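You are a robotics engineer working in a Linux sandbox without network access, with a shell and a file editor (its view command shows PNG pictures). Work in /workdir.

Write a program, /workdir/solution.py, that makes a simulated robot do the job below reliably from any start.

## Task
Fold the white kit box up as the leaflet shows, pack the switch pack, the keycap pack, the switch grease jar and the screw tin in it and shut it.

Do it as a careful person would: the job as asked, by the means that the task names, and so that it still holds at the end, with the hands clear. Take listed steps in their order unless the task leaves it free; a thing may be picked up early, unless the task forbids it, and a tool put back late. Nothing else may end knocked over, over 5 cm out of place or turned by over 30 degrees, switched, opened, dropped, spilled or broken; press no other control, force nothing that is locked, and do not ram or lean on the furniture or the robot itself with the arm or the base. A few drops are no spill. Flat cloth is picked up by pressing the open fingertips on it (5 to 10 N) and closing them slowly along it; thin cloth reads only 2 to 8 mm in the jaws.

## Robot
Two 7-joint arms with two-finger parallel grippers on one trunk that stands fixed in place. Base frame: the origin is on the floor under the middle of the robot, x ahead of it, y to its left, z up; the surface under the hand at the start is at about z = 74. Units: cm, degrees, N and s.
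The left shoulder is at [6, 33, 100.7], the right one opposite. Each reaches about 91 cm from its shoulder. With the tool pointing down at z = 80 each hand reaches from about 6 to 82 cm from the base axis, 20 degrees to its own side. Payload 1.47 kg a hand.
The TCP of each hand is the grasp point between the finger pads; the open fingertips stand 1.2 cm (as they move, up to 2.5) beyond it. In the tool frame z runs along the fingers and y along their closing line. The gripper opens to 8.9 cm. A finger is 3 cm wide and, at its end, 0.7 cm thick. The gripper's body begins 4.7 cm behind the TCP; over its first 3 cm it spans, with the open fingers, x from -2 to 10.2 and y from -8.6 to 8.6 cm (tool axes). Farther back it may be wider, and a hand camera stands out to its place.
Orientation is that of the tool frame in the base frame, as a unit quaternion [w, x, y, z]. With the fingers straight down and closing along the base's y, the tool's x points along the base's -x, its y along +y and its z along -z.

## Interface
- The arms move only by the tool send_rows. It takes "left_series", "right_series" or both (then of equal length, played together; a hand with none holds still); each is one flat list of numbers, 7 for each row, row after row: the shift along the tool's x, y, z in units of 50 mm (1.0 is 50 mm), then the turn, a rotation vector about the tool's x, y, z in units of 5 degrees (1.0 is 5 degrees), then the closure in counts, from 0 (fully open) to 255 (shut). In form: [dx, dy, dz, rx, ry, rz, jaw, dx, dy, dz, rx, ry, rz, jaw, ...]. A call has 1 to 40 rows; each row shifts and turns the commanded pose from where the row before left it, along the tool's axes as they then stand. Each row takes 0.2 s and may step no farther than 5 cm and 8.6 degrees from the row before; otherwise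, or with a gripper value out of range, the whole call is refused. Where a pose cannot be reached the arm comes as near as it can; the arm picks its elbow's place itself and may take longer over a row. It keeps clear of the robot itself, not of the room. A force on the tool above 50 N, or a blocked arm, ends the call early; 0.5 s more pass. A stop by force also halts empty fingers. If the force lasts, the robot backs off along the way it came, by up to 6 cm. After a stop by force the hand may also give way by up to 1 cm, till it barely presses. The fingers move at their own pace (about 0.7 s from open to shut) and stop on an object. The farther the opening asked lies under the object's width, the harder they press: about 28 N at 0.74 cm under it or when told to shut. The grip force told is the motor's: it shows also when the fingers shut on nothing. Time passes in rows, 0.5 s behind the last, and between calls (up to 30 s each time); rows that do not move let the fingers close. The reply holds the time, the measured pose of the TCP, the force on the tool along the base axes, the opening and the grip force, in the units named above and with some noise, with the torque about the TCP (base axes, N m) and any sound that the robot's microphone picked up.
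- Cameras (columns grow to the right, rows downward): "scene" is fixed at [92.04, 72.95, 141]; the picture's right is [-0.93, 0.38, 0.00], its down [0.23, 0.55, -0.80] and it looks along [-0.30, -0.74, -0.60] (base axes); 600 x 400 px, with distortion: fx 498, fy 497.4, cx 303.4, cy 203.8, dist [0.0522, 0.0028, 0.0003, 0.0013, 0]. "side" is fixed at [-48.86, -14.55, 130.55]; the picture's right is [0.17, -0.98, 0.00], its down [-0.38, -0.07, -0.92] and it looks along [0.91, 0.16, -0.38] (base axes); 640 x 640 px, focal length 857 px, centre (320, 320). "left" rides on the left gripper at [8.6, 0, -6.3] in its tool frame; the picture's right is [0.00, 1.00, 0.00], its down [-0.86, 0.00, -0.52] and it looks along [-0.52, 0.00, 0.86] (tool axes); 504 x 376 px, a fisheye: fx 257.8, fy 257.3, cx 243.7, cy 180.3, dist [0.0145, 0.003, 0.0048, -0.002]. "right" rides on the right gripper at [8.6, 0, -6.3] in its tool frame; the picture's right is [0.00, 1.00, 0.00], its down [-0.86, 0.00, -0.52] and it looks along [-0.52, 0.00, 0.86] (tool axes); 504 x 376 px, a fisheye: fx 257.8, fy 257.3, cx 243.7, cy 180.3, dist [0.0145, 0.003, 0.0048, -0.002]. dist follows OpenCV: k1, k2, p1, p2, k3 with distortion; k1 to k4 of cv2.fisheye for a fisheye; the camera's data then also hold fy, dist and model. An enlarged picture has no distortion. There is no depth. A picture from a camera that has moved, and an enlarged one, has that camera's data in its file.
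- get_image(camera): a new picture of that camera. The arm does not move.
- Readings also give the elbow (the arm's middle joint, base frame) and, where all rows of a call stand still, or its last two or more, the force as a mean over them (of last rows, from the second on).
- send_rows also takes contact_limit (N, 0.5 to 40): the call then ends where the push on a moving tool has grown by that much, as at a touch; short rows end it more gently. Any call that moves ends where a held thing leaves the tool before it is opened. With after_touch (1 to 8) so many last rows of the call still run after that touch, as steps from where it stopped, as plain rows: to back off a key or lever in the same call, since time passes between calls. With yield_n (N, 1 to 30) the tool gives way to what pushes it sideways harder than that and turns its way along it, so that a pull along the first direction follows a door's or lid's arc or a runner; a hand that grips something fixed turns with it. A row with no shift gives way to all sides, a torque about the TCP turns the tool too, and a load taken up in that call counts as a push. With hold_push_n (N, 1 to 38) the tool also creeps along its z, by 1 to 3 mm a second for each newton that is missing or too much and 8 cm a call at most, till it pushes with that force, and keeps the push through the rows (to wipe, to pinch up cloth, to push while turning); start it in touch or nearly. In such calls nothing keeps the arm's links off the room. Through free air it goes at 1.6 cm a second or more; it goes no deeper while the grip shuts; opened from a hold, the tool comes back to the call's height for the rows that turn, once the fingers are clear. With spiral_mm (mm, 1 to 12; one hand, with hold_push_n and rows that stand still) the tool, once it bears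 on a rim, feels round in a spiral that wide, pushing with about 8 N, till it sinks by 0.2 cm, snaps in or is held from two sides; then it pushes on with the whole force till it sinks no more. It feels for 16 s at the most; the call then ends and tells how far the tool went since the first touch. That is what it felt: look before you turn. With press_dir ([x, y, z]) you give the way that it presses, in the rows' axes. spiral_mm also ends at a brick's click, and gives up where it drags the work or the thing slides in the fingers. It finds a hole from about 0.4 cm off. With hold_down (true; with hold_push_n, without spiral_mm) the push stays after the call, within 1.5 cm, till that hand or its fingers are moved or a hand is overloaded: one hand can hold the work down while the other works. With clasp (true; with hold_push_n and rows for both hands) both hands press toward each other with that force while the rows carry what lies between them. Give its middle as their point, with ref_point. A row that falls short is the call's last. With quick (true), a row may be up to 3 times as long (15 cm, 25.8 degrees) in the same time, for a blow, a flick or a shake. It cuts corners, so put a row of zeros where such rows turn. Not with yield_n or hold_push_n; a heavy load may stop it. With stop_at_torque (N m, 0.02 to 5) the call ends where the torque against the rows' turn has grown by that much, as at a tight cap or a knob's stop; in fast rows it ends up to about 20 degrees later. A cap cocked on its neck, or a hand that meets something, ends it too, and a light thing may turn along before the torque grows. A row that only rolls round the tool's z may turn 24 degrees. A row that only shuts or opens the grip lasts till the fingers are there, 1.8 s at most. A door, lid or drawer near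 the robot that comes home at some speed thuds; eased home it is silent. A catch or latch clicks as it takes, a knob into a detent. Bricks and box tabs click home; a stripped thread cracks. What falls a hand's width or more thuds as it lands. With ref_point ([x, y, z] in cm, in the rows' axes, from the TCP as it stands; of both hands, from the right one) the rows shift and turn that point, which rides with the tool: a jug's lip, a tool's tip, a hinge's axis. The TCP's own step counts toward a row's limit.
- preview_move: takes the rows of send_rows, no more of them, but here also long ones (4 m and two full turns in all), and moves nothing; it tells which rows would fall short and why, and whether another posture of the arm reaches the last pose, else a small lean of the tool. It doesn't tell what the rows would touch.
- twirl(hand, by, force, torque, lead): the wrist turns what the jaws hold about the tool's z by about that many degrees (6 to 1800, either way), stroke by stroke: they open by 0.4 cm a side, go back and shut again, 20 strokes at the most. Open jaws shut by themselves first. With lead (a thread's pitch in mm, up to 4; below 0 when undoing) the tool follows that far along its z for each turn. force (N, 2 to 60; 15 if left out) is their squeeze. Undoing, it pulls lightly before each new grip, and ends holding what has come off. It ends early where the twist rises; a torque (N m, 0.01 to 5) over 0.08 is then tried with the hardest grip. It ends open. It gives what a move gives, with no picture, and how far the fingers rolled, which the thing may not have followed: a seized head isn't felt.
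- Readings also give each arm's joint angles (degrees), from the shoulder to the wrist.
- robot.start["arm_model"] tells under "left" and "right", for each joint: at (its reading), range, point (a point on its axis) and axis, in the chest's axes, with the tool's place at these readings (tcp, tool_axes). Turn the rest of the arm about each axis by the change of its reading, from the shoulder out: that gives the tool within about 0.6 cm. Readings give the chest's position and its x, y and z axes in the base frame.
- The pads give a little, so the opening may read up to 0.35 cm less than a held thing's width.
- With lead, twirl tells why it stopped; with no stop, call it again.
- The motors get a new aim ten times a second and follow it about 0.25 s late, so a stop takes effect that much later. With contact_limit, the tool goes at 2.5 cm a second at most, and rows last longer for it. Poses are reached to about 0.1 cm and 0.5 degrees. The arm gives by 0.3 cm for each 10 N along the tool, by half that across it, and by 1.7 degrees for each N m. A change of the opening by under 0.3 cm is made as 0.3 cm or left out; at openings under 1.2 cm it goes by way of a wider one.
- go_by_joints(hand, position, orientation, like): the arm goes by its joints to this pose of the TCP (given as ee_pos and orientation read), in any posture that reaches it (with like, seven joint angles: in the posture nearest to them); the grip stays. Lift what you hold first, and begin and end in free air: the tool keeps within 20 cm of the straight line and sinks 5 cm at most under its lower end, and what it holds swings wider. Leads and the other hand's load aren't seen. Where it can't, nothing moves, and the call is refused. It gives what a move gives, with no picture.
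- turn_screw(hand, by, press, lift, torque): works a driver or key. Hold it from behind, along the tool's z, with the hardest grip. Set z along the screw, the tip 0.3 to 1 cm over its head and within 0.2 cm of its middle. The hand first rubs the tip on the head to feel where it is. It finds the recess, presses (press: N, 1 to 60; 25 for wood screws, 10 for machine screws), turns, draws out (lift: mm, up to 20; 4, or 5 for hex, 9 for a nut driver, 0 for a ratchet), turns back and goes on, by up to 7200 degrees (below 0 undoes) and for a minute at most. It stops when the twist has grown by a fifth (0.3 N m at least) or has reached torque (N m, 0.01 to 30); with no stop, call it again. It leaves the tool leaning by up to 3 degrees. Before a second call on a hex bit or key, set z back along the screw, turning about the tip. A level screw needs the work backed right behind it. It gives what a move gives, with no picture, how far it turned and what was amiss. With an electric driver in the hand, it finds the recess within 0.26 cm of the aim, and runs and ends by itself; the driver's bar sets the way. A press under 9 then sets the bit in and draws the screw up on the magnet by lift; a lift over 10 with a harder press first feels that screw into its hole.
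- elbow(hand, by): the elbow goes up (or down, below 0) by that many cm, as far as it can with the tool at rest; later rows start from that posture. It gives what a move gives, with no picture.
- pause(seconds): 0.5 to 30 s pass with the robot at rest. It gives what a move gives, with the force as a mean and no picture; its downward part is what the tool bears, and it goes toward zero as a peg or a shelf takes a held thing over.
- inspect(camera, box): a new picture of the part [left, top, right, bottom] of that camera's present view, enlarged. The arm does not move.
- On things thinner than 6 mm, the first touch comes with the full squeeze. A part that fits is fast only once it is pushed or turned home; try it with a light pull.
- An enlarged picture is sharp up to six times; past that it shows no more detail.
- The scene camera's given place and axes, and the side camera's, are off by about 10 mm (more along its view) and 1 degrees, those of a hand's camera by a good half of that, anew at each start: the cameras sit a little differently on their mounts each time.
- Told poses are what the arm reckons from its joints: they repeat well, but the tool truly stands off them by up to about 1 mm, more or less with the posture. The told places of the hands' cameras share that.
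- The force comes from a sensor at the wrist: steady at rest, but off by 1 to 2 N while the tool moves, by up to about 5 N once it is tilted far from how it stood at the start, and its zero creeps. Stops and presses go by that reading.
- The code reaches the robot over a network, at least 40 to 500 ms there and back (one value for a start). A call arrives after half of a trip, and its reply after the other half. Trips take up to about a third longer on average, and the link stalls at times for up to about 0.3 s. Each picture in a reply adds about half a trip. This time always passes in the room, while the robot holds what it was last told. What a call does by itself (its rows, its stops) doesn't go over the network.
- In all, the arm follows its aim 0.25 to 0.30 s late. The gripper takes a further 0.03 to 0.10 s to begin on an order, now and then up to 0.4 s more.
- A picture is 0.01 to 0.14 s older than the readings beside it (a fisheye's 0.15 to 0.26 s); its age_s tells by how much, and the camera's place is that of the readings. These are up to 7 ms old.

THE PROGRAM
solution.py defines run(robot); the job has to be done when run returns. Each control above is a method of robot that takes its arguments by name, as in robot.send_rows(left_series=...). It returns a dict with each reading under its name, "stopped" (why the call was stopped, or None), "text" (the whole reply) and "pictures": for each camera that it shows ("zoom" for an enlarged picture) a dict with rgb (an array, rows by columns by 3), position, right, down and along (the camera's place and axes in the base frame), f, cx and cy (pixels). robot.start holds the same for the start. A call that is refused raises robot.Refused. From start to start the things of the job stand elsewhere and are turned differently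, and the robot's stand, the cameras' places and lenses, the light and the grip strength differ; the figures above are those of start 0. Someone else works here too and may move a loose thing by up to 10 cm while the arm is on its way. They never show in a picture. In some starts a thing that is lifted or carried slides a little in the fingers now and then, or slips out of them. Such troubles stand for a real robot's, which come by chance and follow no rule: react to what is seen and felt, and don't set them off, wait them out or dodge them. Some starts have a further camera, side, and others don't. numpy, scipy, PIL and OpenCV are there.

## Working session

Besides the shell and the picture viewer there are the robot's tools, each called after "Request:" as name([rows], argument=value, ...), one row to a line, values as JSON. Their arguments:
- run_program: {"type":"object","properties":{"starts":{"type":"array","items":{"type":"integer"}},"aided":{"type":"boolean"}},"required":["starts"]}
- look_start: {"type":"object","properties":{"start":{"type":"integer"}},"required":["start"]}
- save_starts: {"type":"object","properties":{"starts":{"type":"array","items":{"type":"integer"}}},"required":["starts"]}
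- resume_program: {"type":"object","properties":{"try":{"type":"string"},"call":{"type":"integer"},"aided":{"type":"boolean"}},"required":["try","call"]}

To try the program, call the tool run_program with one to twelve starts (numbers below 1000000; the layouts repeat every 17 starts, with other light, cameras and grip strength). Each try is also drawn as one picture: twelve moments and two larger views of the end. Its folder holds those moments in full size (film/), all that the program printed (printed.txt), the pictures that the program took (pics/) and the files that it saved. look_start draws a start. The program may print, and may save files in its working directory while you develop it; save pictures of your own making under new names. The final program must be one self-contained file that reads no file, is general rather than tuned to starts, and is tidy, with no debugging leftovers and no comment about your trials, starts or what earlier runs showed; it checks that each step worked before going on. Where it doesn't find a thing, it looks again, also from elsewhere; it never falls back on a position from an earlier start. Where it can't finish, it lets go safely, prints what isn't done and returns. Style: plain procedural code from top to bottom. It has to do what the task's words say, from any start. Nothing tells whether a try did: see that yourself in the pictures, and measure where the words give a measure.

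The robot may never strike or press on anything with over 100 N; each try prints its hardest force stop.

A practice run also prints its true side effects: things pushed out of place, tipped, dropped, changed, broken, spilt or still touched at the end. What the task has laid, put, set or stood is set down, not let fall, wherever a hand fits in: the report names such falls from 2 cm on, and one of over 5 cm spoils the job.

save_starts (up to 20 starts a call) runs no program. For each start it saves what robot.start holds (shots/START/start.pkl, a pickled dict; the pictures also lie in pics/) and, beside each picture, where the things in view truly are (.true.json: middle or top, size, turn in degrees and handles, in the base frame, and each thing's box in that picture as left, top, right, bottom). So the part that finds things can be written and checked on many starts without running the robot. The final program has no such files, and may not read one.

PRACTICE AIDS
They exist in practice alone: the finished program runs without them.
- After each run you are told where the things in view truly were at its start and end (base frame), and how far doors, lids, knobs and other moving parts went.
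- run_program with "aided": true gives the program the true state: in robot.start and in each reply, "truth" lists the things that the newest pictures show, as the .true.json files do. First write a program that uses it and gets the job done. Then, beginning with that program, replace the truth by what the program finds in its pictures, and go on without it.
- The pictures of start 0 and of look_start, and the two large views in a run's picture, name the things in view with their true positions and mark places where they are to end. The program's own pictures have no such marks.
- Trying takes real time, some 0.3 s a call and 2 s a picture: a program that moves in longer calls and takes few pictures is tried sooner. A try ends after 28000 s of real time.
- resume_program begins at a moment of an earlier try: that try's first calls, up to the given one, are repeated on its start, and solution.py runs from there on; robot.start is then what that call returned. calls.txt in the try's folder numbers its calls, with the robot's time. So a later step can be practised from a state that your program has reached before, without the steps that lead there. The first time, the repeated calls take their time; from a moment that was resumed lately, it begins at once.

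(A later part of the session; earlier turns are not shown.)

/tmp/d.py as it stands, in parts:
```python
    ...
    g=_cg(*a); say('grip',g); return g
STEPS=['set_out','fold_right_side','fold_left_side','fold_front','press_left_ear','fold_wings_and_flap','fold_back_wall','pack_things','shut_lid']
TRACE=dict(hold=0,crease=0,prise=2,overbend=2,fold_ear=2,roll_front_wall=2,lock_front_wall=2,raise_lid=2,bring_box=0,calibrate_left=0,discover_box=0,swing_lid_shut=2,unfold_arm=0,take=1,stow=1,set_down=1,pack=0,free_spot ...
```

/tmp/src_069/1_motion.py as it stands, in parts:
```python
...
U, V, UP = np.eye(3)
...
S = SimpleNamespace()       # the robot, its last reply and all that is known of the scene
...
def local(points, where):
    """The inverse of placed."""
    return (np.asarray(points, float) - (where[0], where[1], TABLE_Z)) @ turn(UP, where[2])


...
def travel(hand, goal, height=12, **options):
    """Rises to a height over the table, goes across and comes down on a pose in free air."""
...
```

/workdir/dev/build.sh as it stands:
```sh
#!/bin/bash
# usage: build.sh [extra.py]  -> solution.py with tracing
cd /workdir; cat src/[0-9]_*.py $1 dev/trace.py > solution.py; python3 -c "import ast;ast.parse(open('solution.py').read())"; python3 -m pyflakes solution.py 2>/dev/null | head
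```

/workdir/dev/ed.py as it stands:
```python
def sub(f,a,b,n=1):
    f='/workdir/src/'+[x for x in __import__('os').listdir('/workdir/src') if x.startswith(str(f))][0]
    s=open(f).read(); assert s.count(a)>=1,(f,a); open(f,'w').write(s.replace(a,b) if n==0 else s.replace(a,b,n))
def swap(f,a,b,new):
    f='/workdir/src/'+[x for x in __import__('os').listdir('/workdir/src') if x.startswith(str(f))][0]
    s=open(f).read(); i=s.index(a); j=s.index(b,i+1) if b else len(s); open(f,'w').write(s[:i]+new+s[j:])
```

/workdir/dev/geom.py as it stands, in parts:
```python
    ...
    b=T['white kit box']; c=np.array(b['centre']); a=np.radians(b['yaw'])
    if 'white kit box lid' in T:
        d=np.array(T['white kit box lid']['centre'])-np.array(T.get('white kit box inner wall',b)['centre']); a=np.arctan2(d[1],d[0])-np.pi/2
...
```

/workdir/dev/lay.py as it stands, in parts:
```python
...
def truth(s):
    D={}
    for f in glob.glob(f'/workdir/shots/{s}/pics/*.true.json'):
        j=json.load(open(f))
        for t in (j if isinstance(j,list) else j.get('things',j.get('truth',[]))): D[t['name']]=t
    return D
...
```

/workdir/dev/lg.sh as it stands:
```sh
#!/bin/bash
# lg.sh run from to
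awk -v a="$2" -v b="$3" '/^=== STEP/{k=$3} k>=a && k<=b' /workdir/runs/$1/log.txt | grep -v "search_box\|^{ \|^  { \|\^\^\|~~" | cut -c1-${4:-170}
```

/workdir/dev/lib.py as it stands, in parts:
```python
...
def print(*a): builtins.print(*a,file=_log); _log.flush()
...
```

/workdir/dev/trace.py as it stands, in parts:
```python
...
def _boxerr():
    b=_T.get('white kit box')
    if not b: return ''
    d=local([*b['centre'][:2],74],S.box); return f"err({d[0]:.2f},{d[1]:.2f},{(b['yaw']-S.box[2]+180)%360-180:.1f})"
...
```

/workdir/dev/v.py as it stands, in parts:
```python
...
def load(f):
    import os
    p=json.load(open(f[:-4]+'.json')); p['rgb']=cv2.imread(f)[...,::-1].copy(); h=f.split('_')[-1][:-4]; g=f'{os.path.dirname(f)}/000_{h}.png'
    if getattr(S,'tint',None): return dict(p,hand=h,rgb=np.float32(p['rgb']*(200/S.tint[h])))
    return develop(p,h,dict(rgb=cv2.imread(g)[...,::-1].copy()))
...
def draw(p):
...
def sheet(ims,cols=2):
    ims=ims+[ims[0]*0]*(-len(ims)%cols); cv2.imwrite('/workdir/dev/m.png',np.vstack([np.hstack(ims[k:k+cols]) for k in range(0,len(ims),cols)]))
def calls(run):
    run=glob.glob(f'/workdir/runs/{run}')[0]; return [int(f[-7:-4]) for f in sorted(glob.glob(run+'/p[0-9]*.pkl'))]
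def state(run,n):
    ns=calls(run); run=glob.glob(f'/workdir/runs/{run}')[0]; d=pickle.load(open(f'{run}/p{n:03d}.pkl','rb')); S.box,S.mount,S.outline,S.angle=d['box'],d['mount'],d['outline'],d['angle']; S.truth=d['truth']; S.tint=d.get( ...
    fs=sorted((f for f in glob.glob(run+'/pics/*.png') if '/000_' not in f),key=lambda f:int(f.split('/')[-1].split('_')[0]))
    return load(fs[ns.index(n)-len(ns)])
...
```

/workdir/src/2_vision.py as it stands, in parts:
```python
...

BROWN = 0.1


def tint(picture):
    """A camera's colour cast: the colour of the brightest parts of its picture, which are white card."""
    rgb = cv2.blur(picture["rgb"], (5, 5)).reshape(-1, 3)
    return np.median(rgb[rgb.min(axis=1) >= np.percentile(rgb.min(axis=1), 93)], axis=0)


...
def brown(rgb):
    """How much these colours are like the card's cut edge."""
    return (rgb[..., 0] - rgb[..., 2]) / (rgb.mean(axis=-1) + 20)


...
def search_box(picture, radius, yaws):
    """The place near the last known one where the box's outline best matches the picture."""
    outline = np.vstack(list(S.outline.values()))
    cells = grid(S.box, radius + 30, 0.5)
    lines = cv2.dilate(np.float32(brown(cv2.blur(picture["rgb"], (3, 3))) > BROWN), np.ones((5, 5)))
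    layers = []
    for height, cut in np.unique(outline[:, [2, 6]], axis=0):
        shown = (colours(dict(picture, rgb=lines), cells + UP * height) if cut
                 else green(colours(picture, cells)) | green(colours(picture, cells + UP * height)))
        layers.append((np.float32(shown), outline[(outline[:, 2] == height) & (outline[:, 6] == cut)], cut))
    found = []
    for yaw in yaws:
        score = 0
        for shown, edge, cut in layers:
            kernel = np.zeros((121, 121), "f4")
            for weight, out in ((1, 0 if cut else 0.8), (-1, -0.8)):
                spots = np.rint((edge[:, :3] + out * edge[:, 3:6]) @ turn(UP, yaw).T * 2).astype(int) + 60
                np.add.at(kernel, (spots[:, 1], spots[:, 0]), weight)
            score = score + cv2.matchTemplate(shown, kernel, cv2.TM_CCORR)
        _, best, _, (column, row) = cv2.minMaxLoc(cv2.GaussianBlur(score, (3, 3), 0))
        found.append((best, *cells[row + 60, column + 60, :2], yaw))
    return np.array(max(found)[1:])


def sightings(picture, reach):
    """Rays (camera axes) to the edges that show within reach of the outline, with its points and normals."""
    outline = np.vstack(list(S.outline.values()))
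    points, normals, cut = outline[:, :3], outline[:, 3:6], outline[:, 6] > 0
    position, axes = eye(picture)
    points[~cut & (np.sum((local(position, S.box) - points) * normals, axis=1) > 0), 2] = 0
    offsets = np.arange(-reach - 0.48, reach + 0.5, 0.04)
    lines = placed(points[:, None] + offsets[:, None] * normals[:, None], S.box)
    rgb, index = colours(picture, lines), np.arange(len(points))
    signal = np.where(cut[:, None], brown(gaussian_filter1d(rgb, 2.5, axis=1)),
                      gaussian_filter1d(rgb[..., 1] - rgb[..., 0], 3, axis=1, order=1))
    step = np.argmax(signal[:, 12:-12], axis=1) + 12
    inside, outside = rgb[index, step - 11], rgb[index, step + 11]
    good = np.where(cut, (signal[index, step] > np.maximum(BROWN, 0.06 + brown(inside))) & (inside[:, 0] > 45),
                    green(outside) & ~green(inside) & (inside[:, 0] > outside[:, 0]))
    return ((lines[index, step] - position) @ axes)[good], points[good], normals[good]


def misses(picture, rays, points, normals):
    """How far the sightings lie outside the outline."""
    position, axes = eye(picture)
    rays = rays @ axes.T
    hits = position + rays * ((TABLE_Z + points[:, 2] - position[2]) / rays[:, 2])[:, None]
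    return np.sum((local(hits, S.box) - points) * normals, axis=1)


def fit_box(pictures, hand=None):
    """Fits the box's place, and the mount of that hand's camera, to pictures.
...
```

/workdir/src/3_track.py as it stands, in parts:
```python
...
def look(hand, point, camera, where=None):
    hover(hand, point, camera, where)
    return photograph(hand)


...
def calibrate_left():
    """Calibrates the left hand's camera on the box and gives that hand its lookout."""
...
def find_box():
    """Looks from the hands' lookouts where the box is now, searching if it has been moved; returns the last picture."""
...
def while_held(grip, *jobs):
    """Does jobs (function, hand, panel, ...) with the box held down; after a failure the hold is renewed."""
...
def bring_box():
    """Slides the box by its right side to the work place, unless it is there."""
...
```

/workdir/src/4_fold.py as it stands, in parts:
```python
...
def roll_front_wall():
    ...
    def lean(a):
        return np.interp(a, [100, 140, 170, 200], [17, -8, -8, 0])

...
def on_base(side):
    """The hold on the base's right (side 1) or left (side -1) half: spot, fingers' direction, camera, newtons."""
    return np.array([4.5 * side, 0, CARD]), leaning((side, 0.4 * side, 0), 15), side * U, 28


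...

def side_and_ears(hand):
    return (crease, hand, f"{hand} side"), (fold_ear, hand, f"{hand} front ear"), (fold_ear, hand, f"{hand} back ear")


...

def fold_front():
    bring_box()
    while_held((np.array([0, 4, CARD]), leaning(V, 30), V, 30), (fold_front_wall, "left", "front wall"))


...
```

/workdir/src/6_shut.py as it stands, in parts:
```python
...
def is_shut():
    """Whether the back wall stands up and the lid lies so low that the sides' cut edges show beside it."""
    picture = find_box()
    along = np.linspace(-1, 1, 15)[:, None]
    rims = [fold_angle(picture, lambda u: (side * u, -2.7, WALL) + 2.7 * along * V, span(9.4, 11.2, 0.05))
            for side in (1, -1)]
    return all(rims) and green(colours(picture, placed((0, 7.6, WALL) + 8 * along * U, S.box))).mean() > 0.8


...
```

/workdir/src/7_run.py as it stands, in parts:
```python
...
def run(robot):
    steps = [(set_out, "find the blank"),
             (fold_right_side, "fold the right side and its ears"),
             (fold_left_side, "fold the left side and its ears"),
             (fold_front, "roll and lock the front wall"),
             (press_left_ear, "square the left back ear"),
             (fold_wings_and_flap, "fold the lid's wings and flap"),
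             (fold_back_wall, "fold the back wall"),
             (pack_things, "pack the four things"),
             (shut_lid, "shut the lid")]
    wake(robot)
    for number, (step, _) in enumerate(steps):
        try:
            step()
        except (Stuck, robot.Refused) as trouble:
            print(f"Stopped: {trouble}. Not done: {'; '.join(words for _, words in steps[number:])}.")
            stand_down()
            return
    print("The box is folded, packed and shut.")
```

```bash
cd /workdir; dev/sum.sh 070
```

```text
070_start20 h rs82 rfe66 rbe67 h ls82 lfe67 lbe68 h roll(89,96,64) lock(90,81,99) h lbe90 h rlw85 h llw88 h lf76 h rbe89 bw35 t P t t P t P t P h [501 ['stopped in row 18 (right hand): the held thing left the tool; the commanded pose is ] shut(87,92,87) | 
070_start27 h rs82 rfe67 rbe67 h ls81 lfe68 lbe68 h roll(89,94,66) lock(90,82,99) h lbe91 h rlw87 h llw88 h lf76 h rbe89 bw34 t t t P t P t P t t P h shut(87,92,87) | 
070_start28 h rs82 rfe69 rbe67 h ls82 lfe68 lbe66 h [190 ["stopped in row 16 (left hand): the arm was blocked (arm near the robot's body); the ] h [204 ["left hand out of reach, approached as far as the arm can: row 15 (row 15: the arm ca] [206 ["left hand out of reach, approached as far as the arm can: row 1 (row 1: the arm can'] [207 ["left hand out of reach, approached as far as the arm can: row 1 (row 1: the arm can'] h [233 ['stopped in row 5 (left hand): the held thing left the tool; the commanded pose is no] roll(89,96,64) lock(90,81,100) h lbe89 h rlw82 h llw91 h lf74 h rbe91 bw31 t P t P t P t P h shut(87,92,87) | At the front wall: the left hand ran into something.
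At the front wall: the left hand could not get to its place (out of reach).
070_start30 h rs83 rfe69 rbe67 h ls81 lfe68 lbe68 h roll(89,96,64) lock(90,81,99) h lbe92 h rlw86 h llw88 h lf78 h rbe90 bw34 t P t P t P t P h [483 ['stopped in row 18 (right hand): the held thing left the tool; the commanded pose is ] shut(87,92,88) | 
070_start31 h rs82 rfe68 rbe66 h ls82 lfe69 lbe66 h roll(89,97,61) lock(90,81,100) h lbe89 h rlw87 h llw93 h lf75 h rbe90 bw33 t P t t P t t P t t P h raise Stuck("the box was lost from sight") <run_path>.Stuck: the box was lost from sight | 
070_start34 h rs82 rfe67 rbe68 h ls82 lfe68 lbe67 h roll(89,97,62) lock(90,82,99) h lbe90 h rlw86 h llw93 h lf76 h rbe91 bw32 t t P t P t P [470 ['stopped in row 5 (left hand): the held thing left the tool; the commanded pose is no] t t t P h raise Stuck("the box was lost from sight") <run_path>.Stuck: the box was lost from sight | 
070_start39 h rs82 rfe68 rbe66 h ls81 lfe71 lbe67 h roll(90,97,60) lock(90,81,100) h lbe91 h rlw86 h llw87 h lf77 h rbe89 bw34 t t P t t P t t P t P h shut(87,92,88) | 
070_start43 h rs82 rfe68 rbe66 h ls82 lfe68 lbe68 h roll(89,97,62) lock(90,81,100) h lbe91 h rlw85 h llw89 h lf74 h rbe89 bw34 t t t P t t P t [477 ['stopped in row 6 (left hand): the held thing left the tool; the commanded pose is no] set_d!F [478 ['stopped in row 1 (left hand): the held thing left the tool; the commanded pose is no] P t t P h shut(87,92,88) | 
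```

```bash
cd /workdir; dev/lg.sh 070_start28 3 3 250 | sed -n 1,34p | cut -c1-250 | sed 's/lbe=.*\|lbe~.*//'; for s in 31 34 20; do dev/lg.sh 070_start$s 8 8 120 | grep "fit\|is_shut"; done; grep -n "47[4-9] \|48[0-3] " runs/070_start43/log.txt | cut -c1-150 | head -20
```

```text
=== STEP 3 fold_front call 173 t 353.7
  fit 179 [[22, 32], [16, 14]] [  37.08   -5.63 -124.7 ] err(-0.20,-0.12,-0.3)
} bring_box  ->  call 179 t 360.3 
  fit 183 [[22, 33], [16, 13]] [  37.12   -5.62 -124.83] err(-0.17,-0.14,-0.2)
  bear right tip [0.01 3.91 0.97] F [-0.58 -1.62 29.3 ] q [18.2, 22.7, 5.6, 123.8, 29.5, 53.0, 35.9]
  fit 189 [[13, 17]] [  37.08   -5.62 -124.83] err(-0.19,-0.11,-0.2)
} hold right 30 ->  call 189 t 375.1 
  >> 190 ["stopped in row 16 (left hand): the arm was blocked (arm near the robot's body); the commanded pose is now the measured one"]
  . 190 l 16 tip [ -1.94 -17.46   0.28] F [-0.83 -0.21  0.  ] w 0.0 
  fit 198 [[21, 34], [16, 18]] [  37.11   -5.61 -124.87] err(-0.17,-0.12,-0.1)
  bear right tip [0.1  3.88 0.97] F [-0.74 -1.74 29.5 ] q [15.8, 22.7, 8.1, 124.1, 28.4, 52.6, 36.7]
  fit 203 [[14, 18]] [  37.03   -5.64 -124.65] err(-0.24,-0.08,-0.3)
} hold right 30 ->  call 203 t 405.4 
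  >> 204 ["left hand out of reach, approached as far as the arm can: row 15 (row 15: the arm can't take that pose from this posture; short by 0.7 cm and 0.0 degrees)"]
  . 204 l 16 tip [ -1.95 -17.5   -0.02] F [-0.56  0.1   0.2 ] w 0.0 
  . 205 l 1 tip [ -2.05 -17.57  -0.57] F [-0.39  0.21  0.2 ] w 0.0 
  >> 206 ["left hand out of reach, approached as far as the arm can: row 1 (row 1: the arm can't take that pose from this posture; short by 3.0 cm and 0.0 degrees)"]
  . 206 l 6 tip [ -2.04 -17.56  -0.22] F [-0.47 -0.2  -0.3 ] w 0.0 
  } unfold_arm left ->  call 206 t 411.8 
  >> 207 ["left hand out of reach, approached as far as the arm can: row 1 (row 1: the arm can't take that pose from this posture; short by 3.0 cm and 0.0 degrees)"]
  . 207 l 40 tip [ -1.97 -17.57  -0.04] F [-0.33 -0.23  0.1 ] w 0.0 
  fit 216 [[24, 34], [17, 19]] [  37.11   -5.62 -124.94] err(-0.09,-0.08,-0.1)
  bear right tip [-0.04  3.92  0.97] F [-0.41 -1.51 29.8 ] q [13.8, 22.9, 10.2, 124.1, 27.9, 52.1, 37.1]
  fit 222 [[14, 15]] [  37.1    -5.67 -124.77] err(-0.14,-0.10,-0.2)
} hold right 30 ->  call 222 t 440.6 
  . 223 l 16 tip [ -1.96 -17.56  -0.58] F [-0.36 -0.01 -0.1 ] w 0.0 
  . 224 l 6 tip [ -1.9  -17.42  19.66] F [-0.47 -0.2   0.2 ] w 0.0 
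  } unfold_arm left ->  call 225 t 449.3 
  . 226 l 12 tip [ -1.93 -17.53  -0.64] F [-0.25 -0.17  0.1 ] w 0.0 
  . 227 l 9 tip [ -1.92 -16.77  -0.58] F [-0.55 -0.26  0.1 ] w 0.0 
  . 228 l 40 tip [-2.04 -3.12  5.83] F [-1.58 -2.81 10.7 ] w 0.0 fw=93 iw=15 
  . 229 l 1 tip [-2.02 -3.11  5.78] F [-1.36 -2.42  9.2 ] w 0.0 fw=93 iw=15 
  . 230 l 11 tip [-2.02 -5.6   5.71] F [-0.64  1.26  6.9 ] w 4.65 fw=90 iw=12 
  . 231 l 4 tip [-2.03 -4.89  4.12] F [-0.9   0.59  5.1 ] w 4.38 fw=89 iw=11 
  fit 531 [[19, 0], [60, 22]] [  45.04   -9.97 -131.29] err(0.04,-0.15,0.3)
  fit 538 [[21, 10]] [  45.34  -10.15 -131.55] err(0.10,-0.49,0.5)
  fit 557 [[22, 0], [39, 0]] [  45.09   -9.92 -132.07] err(0.11,-0.15,0.1)
  fit 557 [[22, 0], [39, 0]] [  45.09   -9.92 -132.04] err(0.11,-0.15,0.0)
  fit 557 [[22, 0], [39, 0]] [  45.09   -9.92 -132.07] err(0.11,-0.15,0.1)
  fit 563 [[29, 0], [48, 0]] [  45.07   -9.93 -132.12] err(0.09,-0.15,0.1)
  fit 563 [[31, 0], [54, 0]] [  45.34  -10.19 -132.22] err(0.08,-0.52,0.2)
  fit 563 [[29, 0], [48, 0]] [  45.07   -9.93 -132.12] err(0.09,-0.15,0.1)
  fit 569 [[29, 0], [50, 6]] [  45.02   -9.94 -131.72] err(0.05,-0.11,-0.3)
  fit 569 [[30, 0], [49, 6]] [  45.02   -9.94 -131.69] err(0.05,-0.11,-0.3)
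  fit 569 [[29, 0], [49, 6]] [  45.03   -9.95 -131.74] err(0.05,-0.13,-0.3)
    if is_shut():
  File "solution.py", line 1312, in is_shut
  fit 514 [[13, 1], [29, 16]] [  40.54   -7.12 -129.32] err(-0.13,-0.03,0.3)
  fit 521 [[14, 0]] [  40.58   -7.08 -129.27] err(-0.07,-0.03,0.3)
  fit 541 [[17, 0], [26, 0]] [  40.59   -7.06 -130.33] err(-0.06,-0.03,0.3)
  fit 541 [[18, 0], [26, 0]] [  40.59   -7.06 -130.35] err(-0.05,-0.03,0.4)
  fit 541 [[15, 0], [26, 0]] [  41.66   -7.98 -130.2 ] err(-0.07,-1.44,0.2)
  fit 548 [[20, 0], [29, 3]] [  40.67   -7.18 -130.29] err(-0.09,-0.17,0.3)
  fit 548 [[25, 0], [26, 0]] [  40.02   -6.65 -130.45] err(-0.11,0.67,0.4)
  fit 548 [[17, 0], [29, 2]] [  40.66   -7.18 -130.31] err(-0.10,-0.16,0.3)
  fit 555 [[29, 0], [33, 8]] [  40.58   -7.11 -130.18] err(-0.09,-0.06,0.2)
  fit 555 [[30, 0], [33, 8]] [  40.57   -7.09 -130.15] err(-0.09,-0.04,0.2)
  fit 555 [[30, 0], [34, 8]] [  40.58   -7.1  -130.13] err(-0.09,-0.05,0.1)
    if is_shut():
  File "solution.py", line 1312, in is_shut
  fit 488 [[21, 5], [47, 20]] [  39.96  -15.13 -128.92] err(0.09,-0.00,-0.1)
  fit 495 [[23, 5]] [  40.04  -15.29 -129.47] err(0.02,-0.16,0.5)
  fit 513 [[28, 0], [38, 0]] [  39.94  -15.16 -130.53] err(-0.01,0.07,0.5)
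  fit 513 [[22, 0], [38, 0]] [  40.48  -15.61 -130.68] err(-0.00,-0.63,0.7)
  fit 513 [[27, 0], [39, 0]] [  39.94  -15.16 -130.63] err(-0.01,0.07,0.6)
  fit 519 [[26, 0], [45, 6]] [  39.97  -15.14 -129.88] err(0.02,0.06,-0.1)
  fit 519 [[25, 0], [44, 6]] [  39.97  -15.14 -129.9 ] err(0.02,0.06,-0.1)
  fit 519 [[26, 0], [45, 6]] [  39.97  -15.14 -129.88] err(0.02,0.06,-0.1)
  fit 526 [[29, 0], [40, 12]] [  39.93  -15.09 -129.81] err(0.04,0.13,-0.2)
} is_shut  -> True call 526 t 968.1 bw=87 fw=90 iw=98 lbe~89 lfe=90 llw=88 ls~90 l=92 lf=87 rbe~89 rfe=90 rlw=88 rs~90 w
434:    . 474 l 7 tip [-14.94  -2.     6.73] F [ 0.14 -0.01 -0.2 ] w 3.16 
435:    . 475 r 1 tip [20.1  19.12 17.03] F [-0.37 -0.17  0.  ] w 0.0 
436:    fit 476 [[13, 0]] [  44.58  -10.3  -129.71] err(-0.02,-0.13,0.7)
437:    { set_down  call 476 t 948.6
438:      >> 477 ['stopped in row 6 (left hand): the held thing left the tool; the commanded pose is now the measured one']
439:      . 477 l 6 tip [ 5.07 -1.92  6.66] F [-0.37 -0.17  0.2 ] w 0.0 
440:    } set_down  -> False call 477 t 951.4 bw=34 fw=90 iw=98 lbe=91 lfe=90 llw~89 ls~89 lf~74 rbe=89 rfe=90 rlw=85 rs=89 wt=81
441:  } stow switch grease jar ->  call 477 t 951.4 bw=34 fw=90 iw=98 lbe=91 lfe=90 llw~89 ls~89 lf~74 rbe=89 rfe=90 rlw=85 rs=89 wt=81
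442:  >> 478 ['stopped in row 1 (left hand): the held thing left the tool; the commanded pose is now the measured one']
443:  fit 483 [[3, 0], [47, 20]] [  44.56  -10.34 -129.07] err(-0.07,-0.13,0.1)
444:} pack switch grease jar ->  call 483 t 956.7 bw~34 fw=90 iw=98 lbe=91 lfe=90 llw~89 ls=89 lf~74 rbe=89 rfe=90 rlw=85 rs=89 wt=81
445:{ pack screw tin call 483 t 956.7
446:  { take screw tin 0 call 483 t 956.7
```

```bash
cd /workdir; sed -n 186,192p runs/070_start28/calls.txt | cut -c1-300; ls runs/070_start28/film; python3 - <<'E'
import pickle,numpy as np
np.set_printoptions(precision=2,suppress=True)
exec(open('dev/v.py').read())
d=pickle.load(open('runs/070_start28/state3.pkl','rb')); vars(S).update(d)
for k,v in S.arms['left'].items(): print(k,np.array(v).round(2).tolist())
print(S.box,S.work)
E
```

```text
186 372.4 s send_rows
187 374.2 s send_rows
188 375.1 s send_rows
189 375.3 s get_image
190 379.8 s send_rows
191 383.1 s send_rows
192 386.3 s send_rows
00_0s.png
01_45s.png
02_81s.png
03_124s.png
04_178s.png
05_262s.png
06_341s.png
07_473s.png
08_651s.png
09_803s.png
10_939s.png
11_1098s.png
at [69.19, -35.55, -40.4, 126.35, -22.31, 82.76, -142.58]
range [[-175.0, 175.0], [-116.0, 118.0], [-175.0, 175.0], [-3.0, 181.0], [-175.0, 175.0], [-95.0, 178.0], [-175.0, 175.0]]
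point [[6.0, 33.0, 0.0], [6.0, 33.0, 0.0], [-0.05, 48.92, 23.84], [4.28, 47.09, 26.16], [33.77, 28.22, 28.97], [33.77, 28.22, 28.97], [39.8, 23.6, 19.28]]
axis [[0.0, 0.0, -1.0], [0.93, 0.36, 0.0], [0.21, -0.54, -0.81], [0.52, 0.76, -0.38], [-0.79, 0.6, 0.13], [0.61, 0.79, -0.0], [-0.0, 0.0, 1.0]]Traceback (most recent call last):
  File "<stdin>", line 5, in <module>
numpy._core._exceptions._UFuncOutputCastingError: Cannot cast ufunc 'multiply' output from dtype('float64') to dtype('bool') with casting rule 'same_kind'
```

```bash
cd /workdir; cat > /tmp/t.py <<'E'
exec(open('dev/v.py').read())
sheet([draw(state('070_start31',n)) for n in (531,557)]+[draw(state('070_start34',n)) for n in (514,541)])
E
python3 /tmp/t.py
```

```text
(no output)
```

View /workdir/dev/m.png

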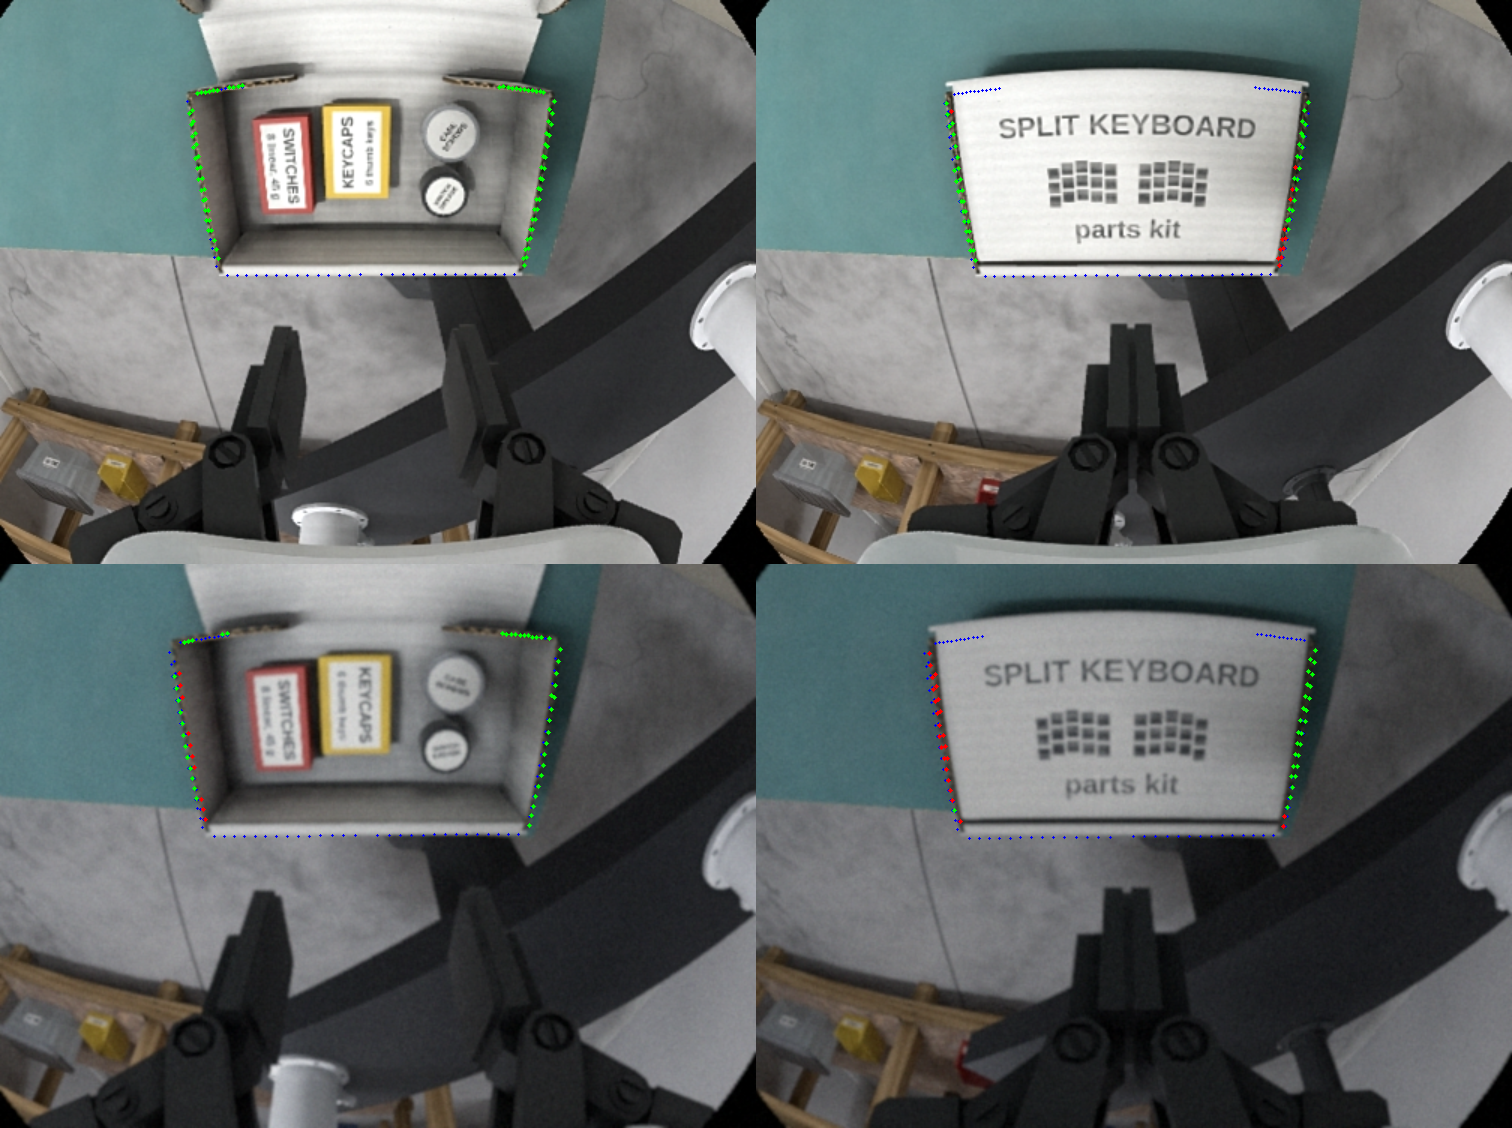

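```bash
cd /workdir; cat > /tmp/e.py <<'E'
exec(open('dev/ed.py').read())
sub(6,'''    picture = find_box()
''','''    picture = look("left", 17 * UP, V)
''')
sub(4,"return np.interp(a, [100, 140, 170, 200], [17, -8, -8, 0])","return np.interp(a, [0, 50, 100, 140, 170, 200], [8, 17, 17, -8, -8, 0])")
E
python3 /tmp/e.py; cat > /tmp/t.py <<'E'
exec(open('dev/v.py').read())
import re,os
from multiprocessing import Pool
src=open('src/2_vision.py').read(); i=src.index('def sightings'); j=src.index('def misses'); old=src[i:j]
new=old.replace('np.maximum(BROWN, 0.06 + brown(inside))','np.maximum(LO, REL + np.maximum(brown(inside),brown(outside)))')
def go(run):
    out=[]
    L=open(f'runs/{run}/log.txt').read()
    if 'STEP 7' not in L: return out
    L=L[L.index('STEP 4'):]
    ns=calls(run)
    for m in re.finditer(r'fit (\d+) \[\[\d+, \d+\], \[',L):
        n=int(m[1]); k=ns.index(n)
        ps=[state(run,ns[k-1]),state(run,n)]; b=S.truth['white kit box']; box=S.box.copy()
        if S.truth.get('white kit box lid',{}).get('now',0)>45: continue
        row=[]
        for code,lo,rel in ((old,0,0),(new,.06,.06),(new,.04,.06),(new,.04,.08)):
            globals().update(LO=lo,REL=rel); exec(code,globals()); S.box=box.copy()
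            sup=fit_box(ps); d=local([*b['centre'][:2],74],S.box)
            row.append([d[0],d[1]+.05,(b['yaw']-S.box[2]+180)%360-180,*sup.sum(0),sup[0].sum()])
        out.append(row)
    a=np.array(out)
    return run,abs(a[...,:3]).max(0),a[...,3:].min(0)
for r in Pool(2).map(go,[r[5:] for r in sorted(glob.glob('runs/069*')+glob.glob('runs/070*'))]):
    if r: print(r[0],' | '.join(f"{e} {s.round().astype(int)}" for e,s in zip(r[1],r[2])))
E
python3 /tmp/t.py
```

```text
069_start19 [0.11 0.07 0.56] [50 19  6] | [0.11 0.07 0.56] [43 20  7] | [0.11 0.07 0.56] [43 20  7] | [0.1  0.08 0.59] [35 19  4]
069_start34 [0.27 0.08 0.74] [26 15  4] | [0.26 0.09 0.77] [35 17  5] | [0.25 0.09 0.75] [40 17  6] | [0.26 0.09 0.79] [34 16  5]
069_start41 [0.26 0.13 0.5 ] [56 21 13] | [0.26 0.13 0.52] [49 20  8] | [0.26 0.13 0.52] [49 20  8] | [0.25 0.13 0.53] [43 19  3]
069_start43 [0.08 0.08 0.22] [33 20  8] | [0.09 0.09 0.23] [44 20  8] | [0.09 0.09 0.23] [44 20  8] | [0.08 0.08 0.25] [40 20  6]
069_start46 [0.18 0.2  0.47] [54 11 11] | [0.18 0.2  0.5 ] [50 10 11] | [0.18 0.2  0.5 ] [50 10 11] | [0.17 0.21 0.58] [45 11  6]
069_start50 [0.13 0.13 0.32] [50 32 17] | [0.13 0.13 0.31] [47 32 15] | [0.13 0.13 0.31] [47 32 15] | [0.12 0.14 0.29] [42 31 10]
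069_start66 [0.14 0.16 0.52] [59 28 10] | [0.13 0.16 0.49] [46 27  9] | [0.13 0.16 0.49] [46 27  9] | [0.14 0.17 0.45] [41 27  6]
070_start20 [0.12 0.11 0.34] [54 22 19] | [0.12 0.11 0.15] [60 20 18] | [0.12 0.11 0.15] [60 20 18] | [0.14 0.11 0.31] [52 18 10]
070_start27 [0.16 0.16 0.54] [60 32 28] | [0.17 0.16 0.5 ] [61 37 29] | [0.17 0.16 0.5 ] [61 37 29] | [0.18 0.15 0.4 ] [49 29 15]
070_start28 [0.26 0.08 0.25] [57 26 14] | [0.24 0.08 0.2 ] [52 27 14] | [0.24 0.08 0.2 ] [52 27 14] | [0.23 0.08 0.17] [47 27  9]
070_start30 [0.1  0.04 0.64] [50 33 18] | [0.09 0.04 0.58] [48 33 17] | [0.09 0.04 0.58] [48 33 17] | [0.11 0.04 0.52] [44 32 15]
070_start31 [0.07 0.18 0.43] [52 22 14] | [0.08 0.17 0.44] [49 21 12] | [0.08 0.17 0.44] [49 21 12] | [0.11 0.17 0.41] [39 21  8]
070_start34 [0.22 0.05 0.55] [31 16  7] | [0.18 0.05 0.58] [42 18  9] | [0.18 0.05 0.59] [43 18 10] | [0.18 0.05 0.6 ] [38 17  6]
070_start39 [0.1  0.18 0.59] [56 32 10] | [0.1  0.19 0.59] [49 33 10] | [0.1  0.19 0.59] [49 33 10] | [0.1  0.2  0.63] [41 27  8]
070_start43 [0.09 0.11 0.21] [31 19  3] | [0.08 0.11 0.21] [42 19  4] | [0.08 0.11 0.21] [44 19  5] | [0.08 0.11 0.19] [33 19  3]
```

```bash
cd /workdir; cat > /tmp/e.py <<'E'
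exec(open('dev/ed.py').read())
sub(2,'''    good = np.where(cut, (signal[index, step] > np.maximum(BROWN, 0.06 + brown(inside))) & (inside[:, 0] > 45),
''','''    beside = np.maximum(0, np.maximum(brown(inside), brown(outside)))
    good = np.where(cut, (signal[index, step] > beside + 0.055) & (inside[:, 0] > 45),
''')
sub(2,"\nBROWN = 0.1\n\n\ndef tint","\ndef tint")
sub(2,"> BROWN), np.ones","> 0.1), np.ones")
E
python3 /tmp/e.py; head -8 src/2_vision.py; python3 - <<'E'
import glob,re
for r in sorted(glob.glob('/workdir/runs/069*')+glob.glob('/workdir/runs/070*')):
    L=open(r+'/log.txt').read()
    print(r[14:],[int(a)+int(b) for a,b in re.findall(r'fit \d+ \[\[(\d+), (\d+)\]\].*\n\} hold',L)],[int(a)+int(b) for a,b in re.findall(r'fit \d+ \[\[(\d+), (\d+)\]\].*\n *\{ set_down',L)])
E
cat > /tmp/t.py <<'E'
exec(open('dev/v.py').read())
import re
ims=[]
for run in ('070_start43','069_start19','070_start34','069_start66'):
    L=open(f'runs/{run}/log.txt').read(); n=int(re.findall(r'fit (\d+) \[\[\d+, \d+\]\].*\n\} hold',L)[-1]); ims.append(draw(state(run,n)))
sheet(ims)
E
python3 /tmp/t.py
```

```text
# ---------------------------------------------------------------------------------- seeing

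def tint(picture):
    """A camera's colour cast: the colour of the brightest parts of its picture, which are white card."""
    rgb = cv2.blur(picture["rgb"], (5, 5)).reshape(-1, 3)
    return np.median(rgb[rgb.min(axis=1) >= np.percentile(rgb.min(axis=1), 93)], axis=0)
069_start19 [93, 54, 24, 84, 68, 49, 42, 13, 16, 17] [22, 24, 27, 18]
069_start34 [111, 58, 24, 70, 74, 57, 52, 48, 52, 24, 14] [20, 18, 26, 26]
069_start39 [] []
069_start41 [89, 62, 35, 93, 70, 51, 46, 24, 27] [24, 25, 29, 26]
069_start43 [97, 57, 34, 80, 72, 50, 45, 14] [20]
069_start46 [90, 58, 30, 89, 74, 54, 54, 21, 22, 20, 17] [23, 28, 25, 25]
069_start50 [96, 62, 35, 96, 85, 64, 55, 28, 33] [32, 31, 36, 31]
069_start66 [87, 58, 28, 84, 73, 66, 49, 17, 30] [36, 31, 29, 27]
070_start20 [72, 61, 30, 89, 82, 62, 57, 25, 28] [29, 28, 34, 33]
070_start27 [100, 60, 34, 90, 84, 63, 58, 30, 37] [35, 35, 38, 36]
070_start28 [79, 64, 30, 32, 29, 91, 79, 54, 48, 24, 29] [36, 36, 33, 27]
070_start30 [94, 70, 36, 84, 79, 59, 52, 27, 33] [32, 30, 33, 37]
070_start31 [105, 61, 31, 93, 76, 54, 53, 24, 31] [39, 33, 33, 36]
070_start34 [108, 58, 31, 72, 82, 61, 47, 27, 14] [23, 24, 21, 20]
070_start39 [117, 53, 28, 82, 81, 57, 49, 22, 28] [33, 25, 28, 27]
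070_start43 [102, 61, 33, 82, 68, 52, 44, 19, 15] [17, 13, 13, 11]
```

View /workdir/dev/m.png

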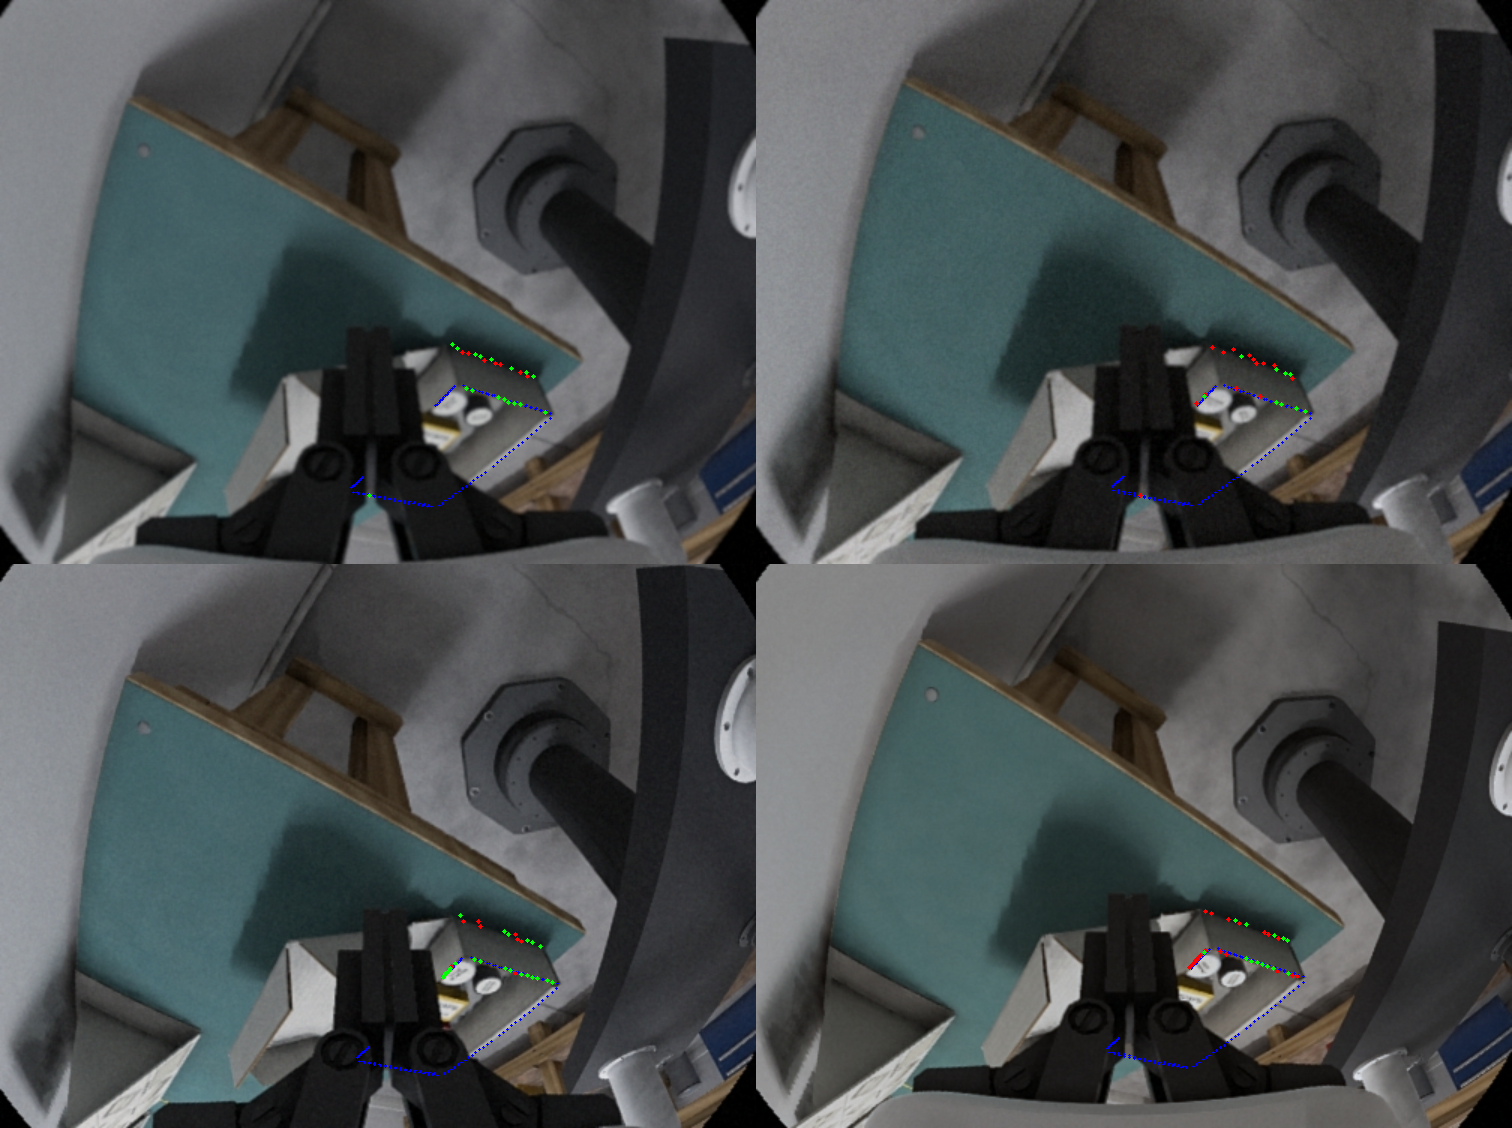

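```bash
cd /workdir; ls pics start0/pics; ls runs | head -5; find runs -name "*zoom*.png" | head
```

```text
pics:

start0/pics:
000_left.json
000_left.png
000_right.json
000_right.png
000_scene.json
000_scene.png
000_side.json
000_side.png
002_start0
003_start0
004_start0
005_start0
006_start0
runs/028_start7/pics/182_zoom.png
runs/028_start7/pics/181_zoom.png
runs/018_start7/pics/116_zoom.png
runs/018_start7/pics/117_zoom.png
runs/018_start7/pics/076_zoom.png
runs/040_start7/pics/381_zoom.png
runs/040_start7/pics/407_zoom.png
runs/040_start7/pics/375_zoom.png
runs/040_start7/pics/369_zoom.png
runs/040_start7/pics/348_zoom.png
```

```bash
cd /workdir; ls runs/002_start0/pics runs/003_start0/pics | head -30
```

```text
runs/002_start0/pics:
000_left.json
000_left.png
000_right.json
000_right.png
000_scene.json
000_scene.png
000_side.json
000_side.png
001_zoom.json
001_zoom.png
002_zoom.json
002_zoom.png
003_zoom.json
003_zoom.png
004_zoom.json
004_zoom.png
005_zoom.json
005_zoom.png
006_zoom.json
006_zoom.png

runs/003_start0/pics:
000_left.json
000_left.png
000_right.json
000_right.png
000_scene.json
000_scene.png
000_side.json
```

```bash
cd /workdir; python3 - <<'E'
import cv2,glob,numpy as np
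ims=[cv2.resize(cv2.imread(f),(500,375)) for f in sorted(glob.glob('runs/002_start0/pics/*zoom.png'))]
cv2.imwrite('dev/m.png',np.vstack([np.hstack(ims[:3]),np.hstack(ims[3:6])]))
E
```

```text
(no output)
```

View /workdir/dev/m.png

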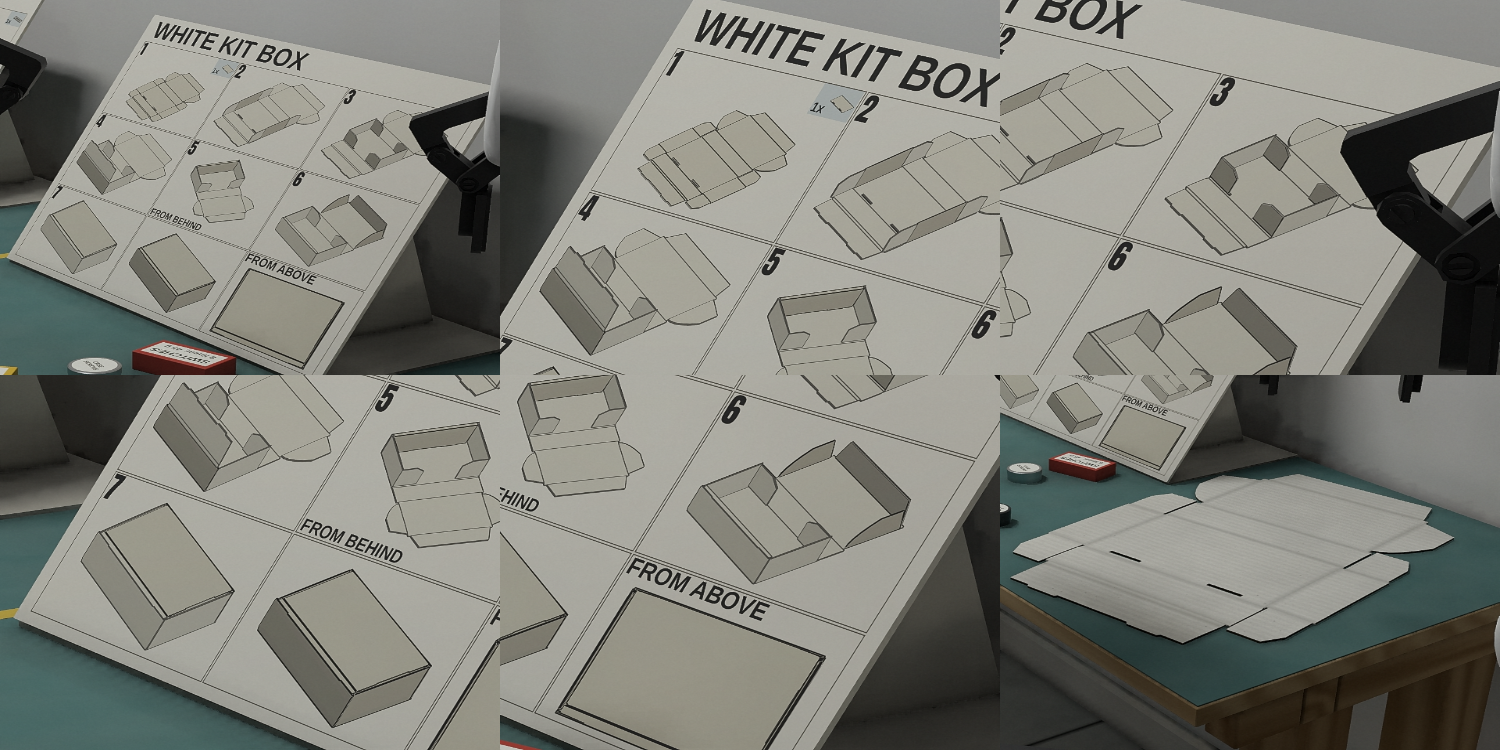

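```bash
cd /workdir; cp -r src /tmp/src_070b; cat > /tmp/e.py <<'E'
exec(open('dev/ed.py').read())
swap(4,'def side_and_ears','def fold_front():','''def fold_sides():
    home = S.aim["left"]
    while_held(on_base(-1), (crease, "right", "right side"))
    travel("left", home)
    bring_box()
    calibrate_left()
    while_held(on_base(1), (crease, "left", "left side"))


def fold_ears():
    for hand, side in (("left", 1), ("right", -1)):
        while_held(on_base(side), (fold_ear, hand, f"{hand} front ear"), (fold_ear, hand, f"{hand} back ear"))


''')
sub(7,'''             (fold_right_side, "fold the right side and its ears"),
             (fold_left_side, "fold the left side and its ears"),
''','''             (fold_sides, "fold the sides up"),
             (fold_ears, "fold the four ears in"),
''')
E
python3 /tmp/e.py; sed -i "s/'fold_right_side','fold_left_side'/'fold_sides','fold_ears'/" /tmp/d.py; sed "s/,'press_left_ear'.*\]/]/; s/fold_ear=2/fold_ear=3/" /tmp/d.py > /tmp/d2.py; cat /tmp/d2.py; dev/build.sh /tmp/d2.py
```

```text
_sp=spot_thing
def spot_thing(p,n):
    f=_sp(p,n); t=_T.get(n,{})
    f is not None and say('spot',_N['calls'],n,None if f is None else f,'' if f is None or not t else f"e {f[:2]-t['centre'][:2]} yaw {(f[2]-t['yaw']+90)%180-90:.0f}",t.get('centre'),t.get('tilt'))
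    return f
_cg=choose_grip
def choose_grip(*a):
    g=_cg(*a); say('grip',g); return g
STEPS=['set_out','fold_sides','fold_ears','fold_front']
TRACE=dict(hold=0,crease=0,prise=2,overbend=2,fold_ear=3,roll_front_wall=2,lock_front_wall=2,raise_lid=2,bring_box=0,calibrate_left=0,discover_box=0,swing_lid_shut=2,unfold_arm=0,take=1,stow=1,set_down=1,pack=0,free_spot=0,is_shut=0)
```

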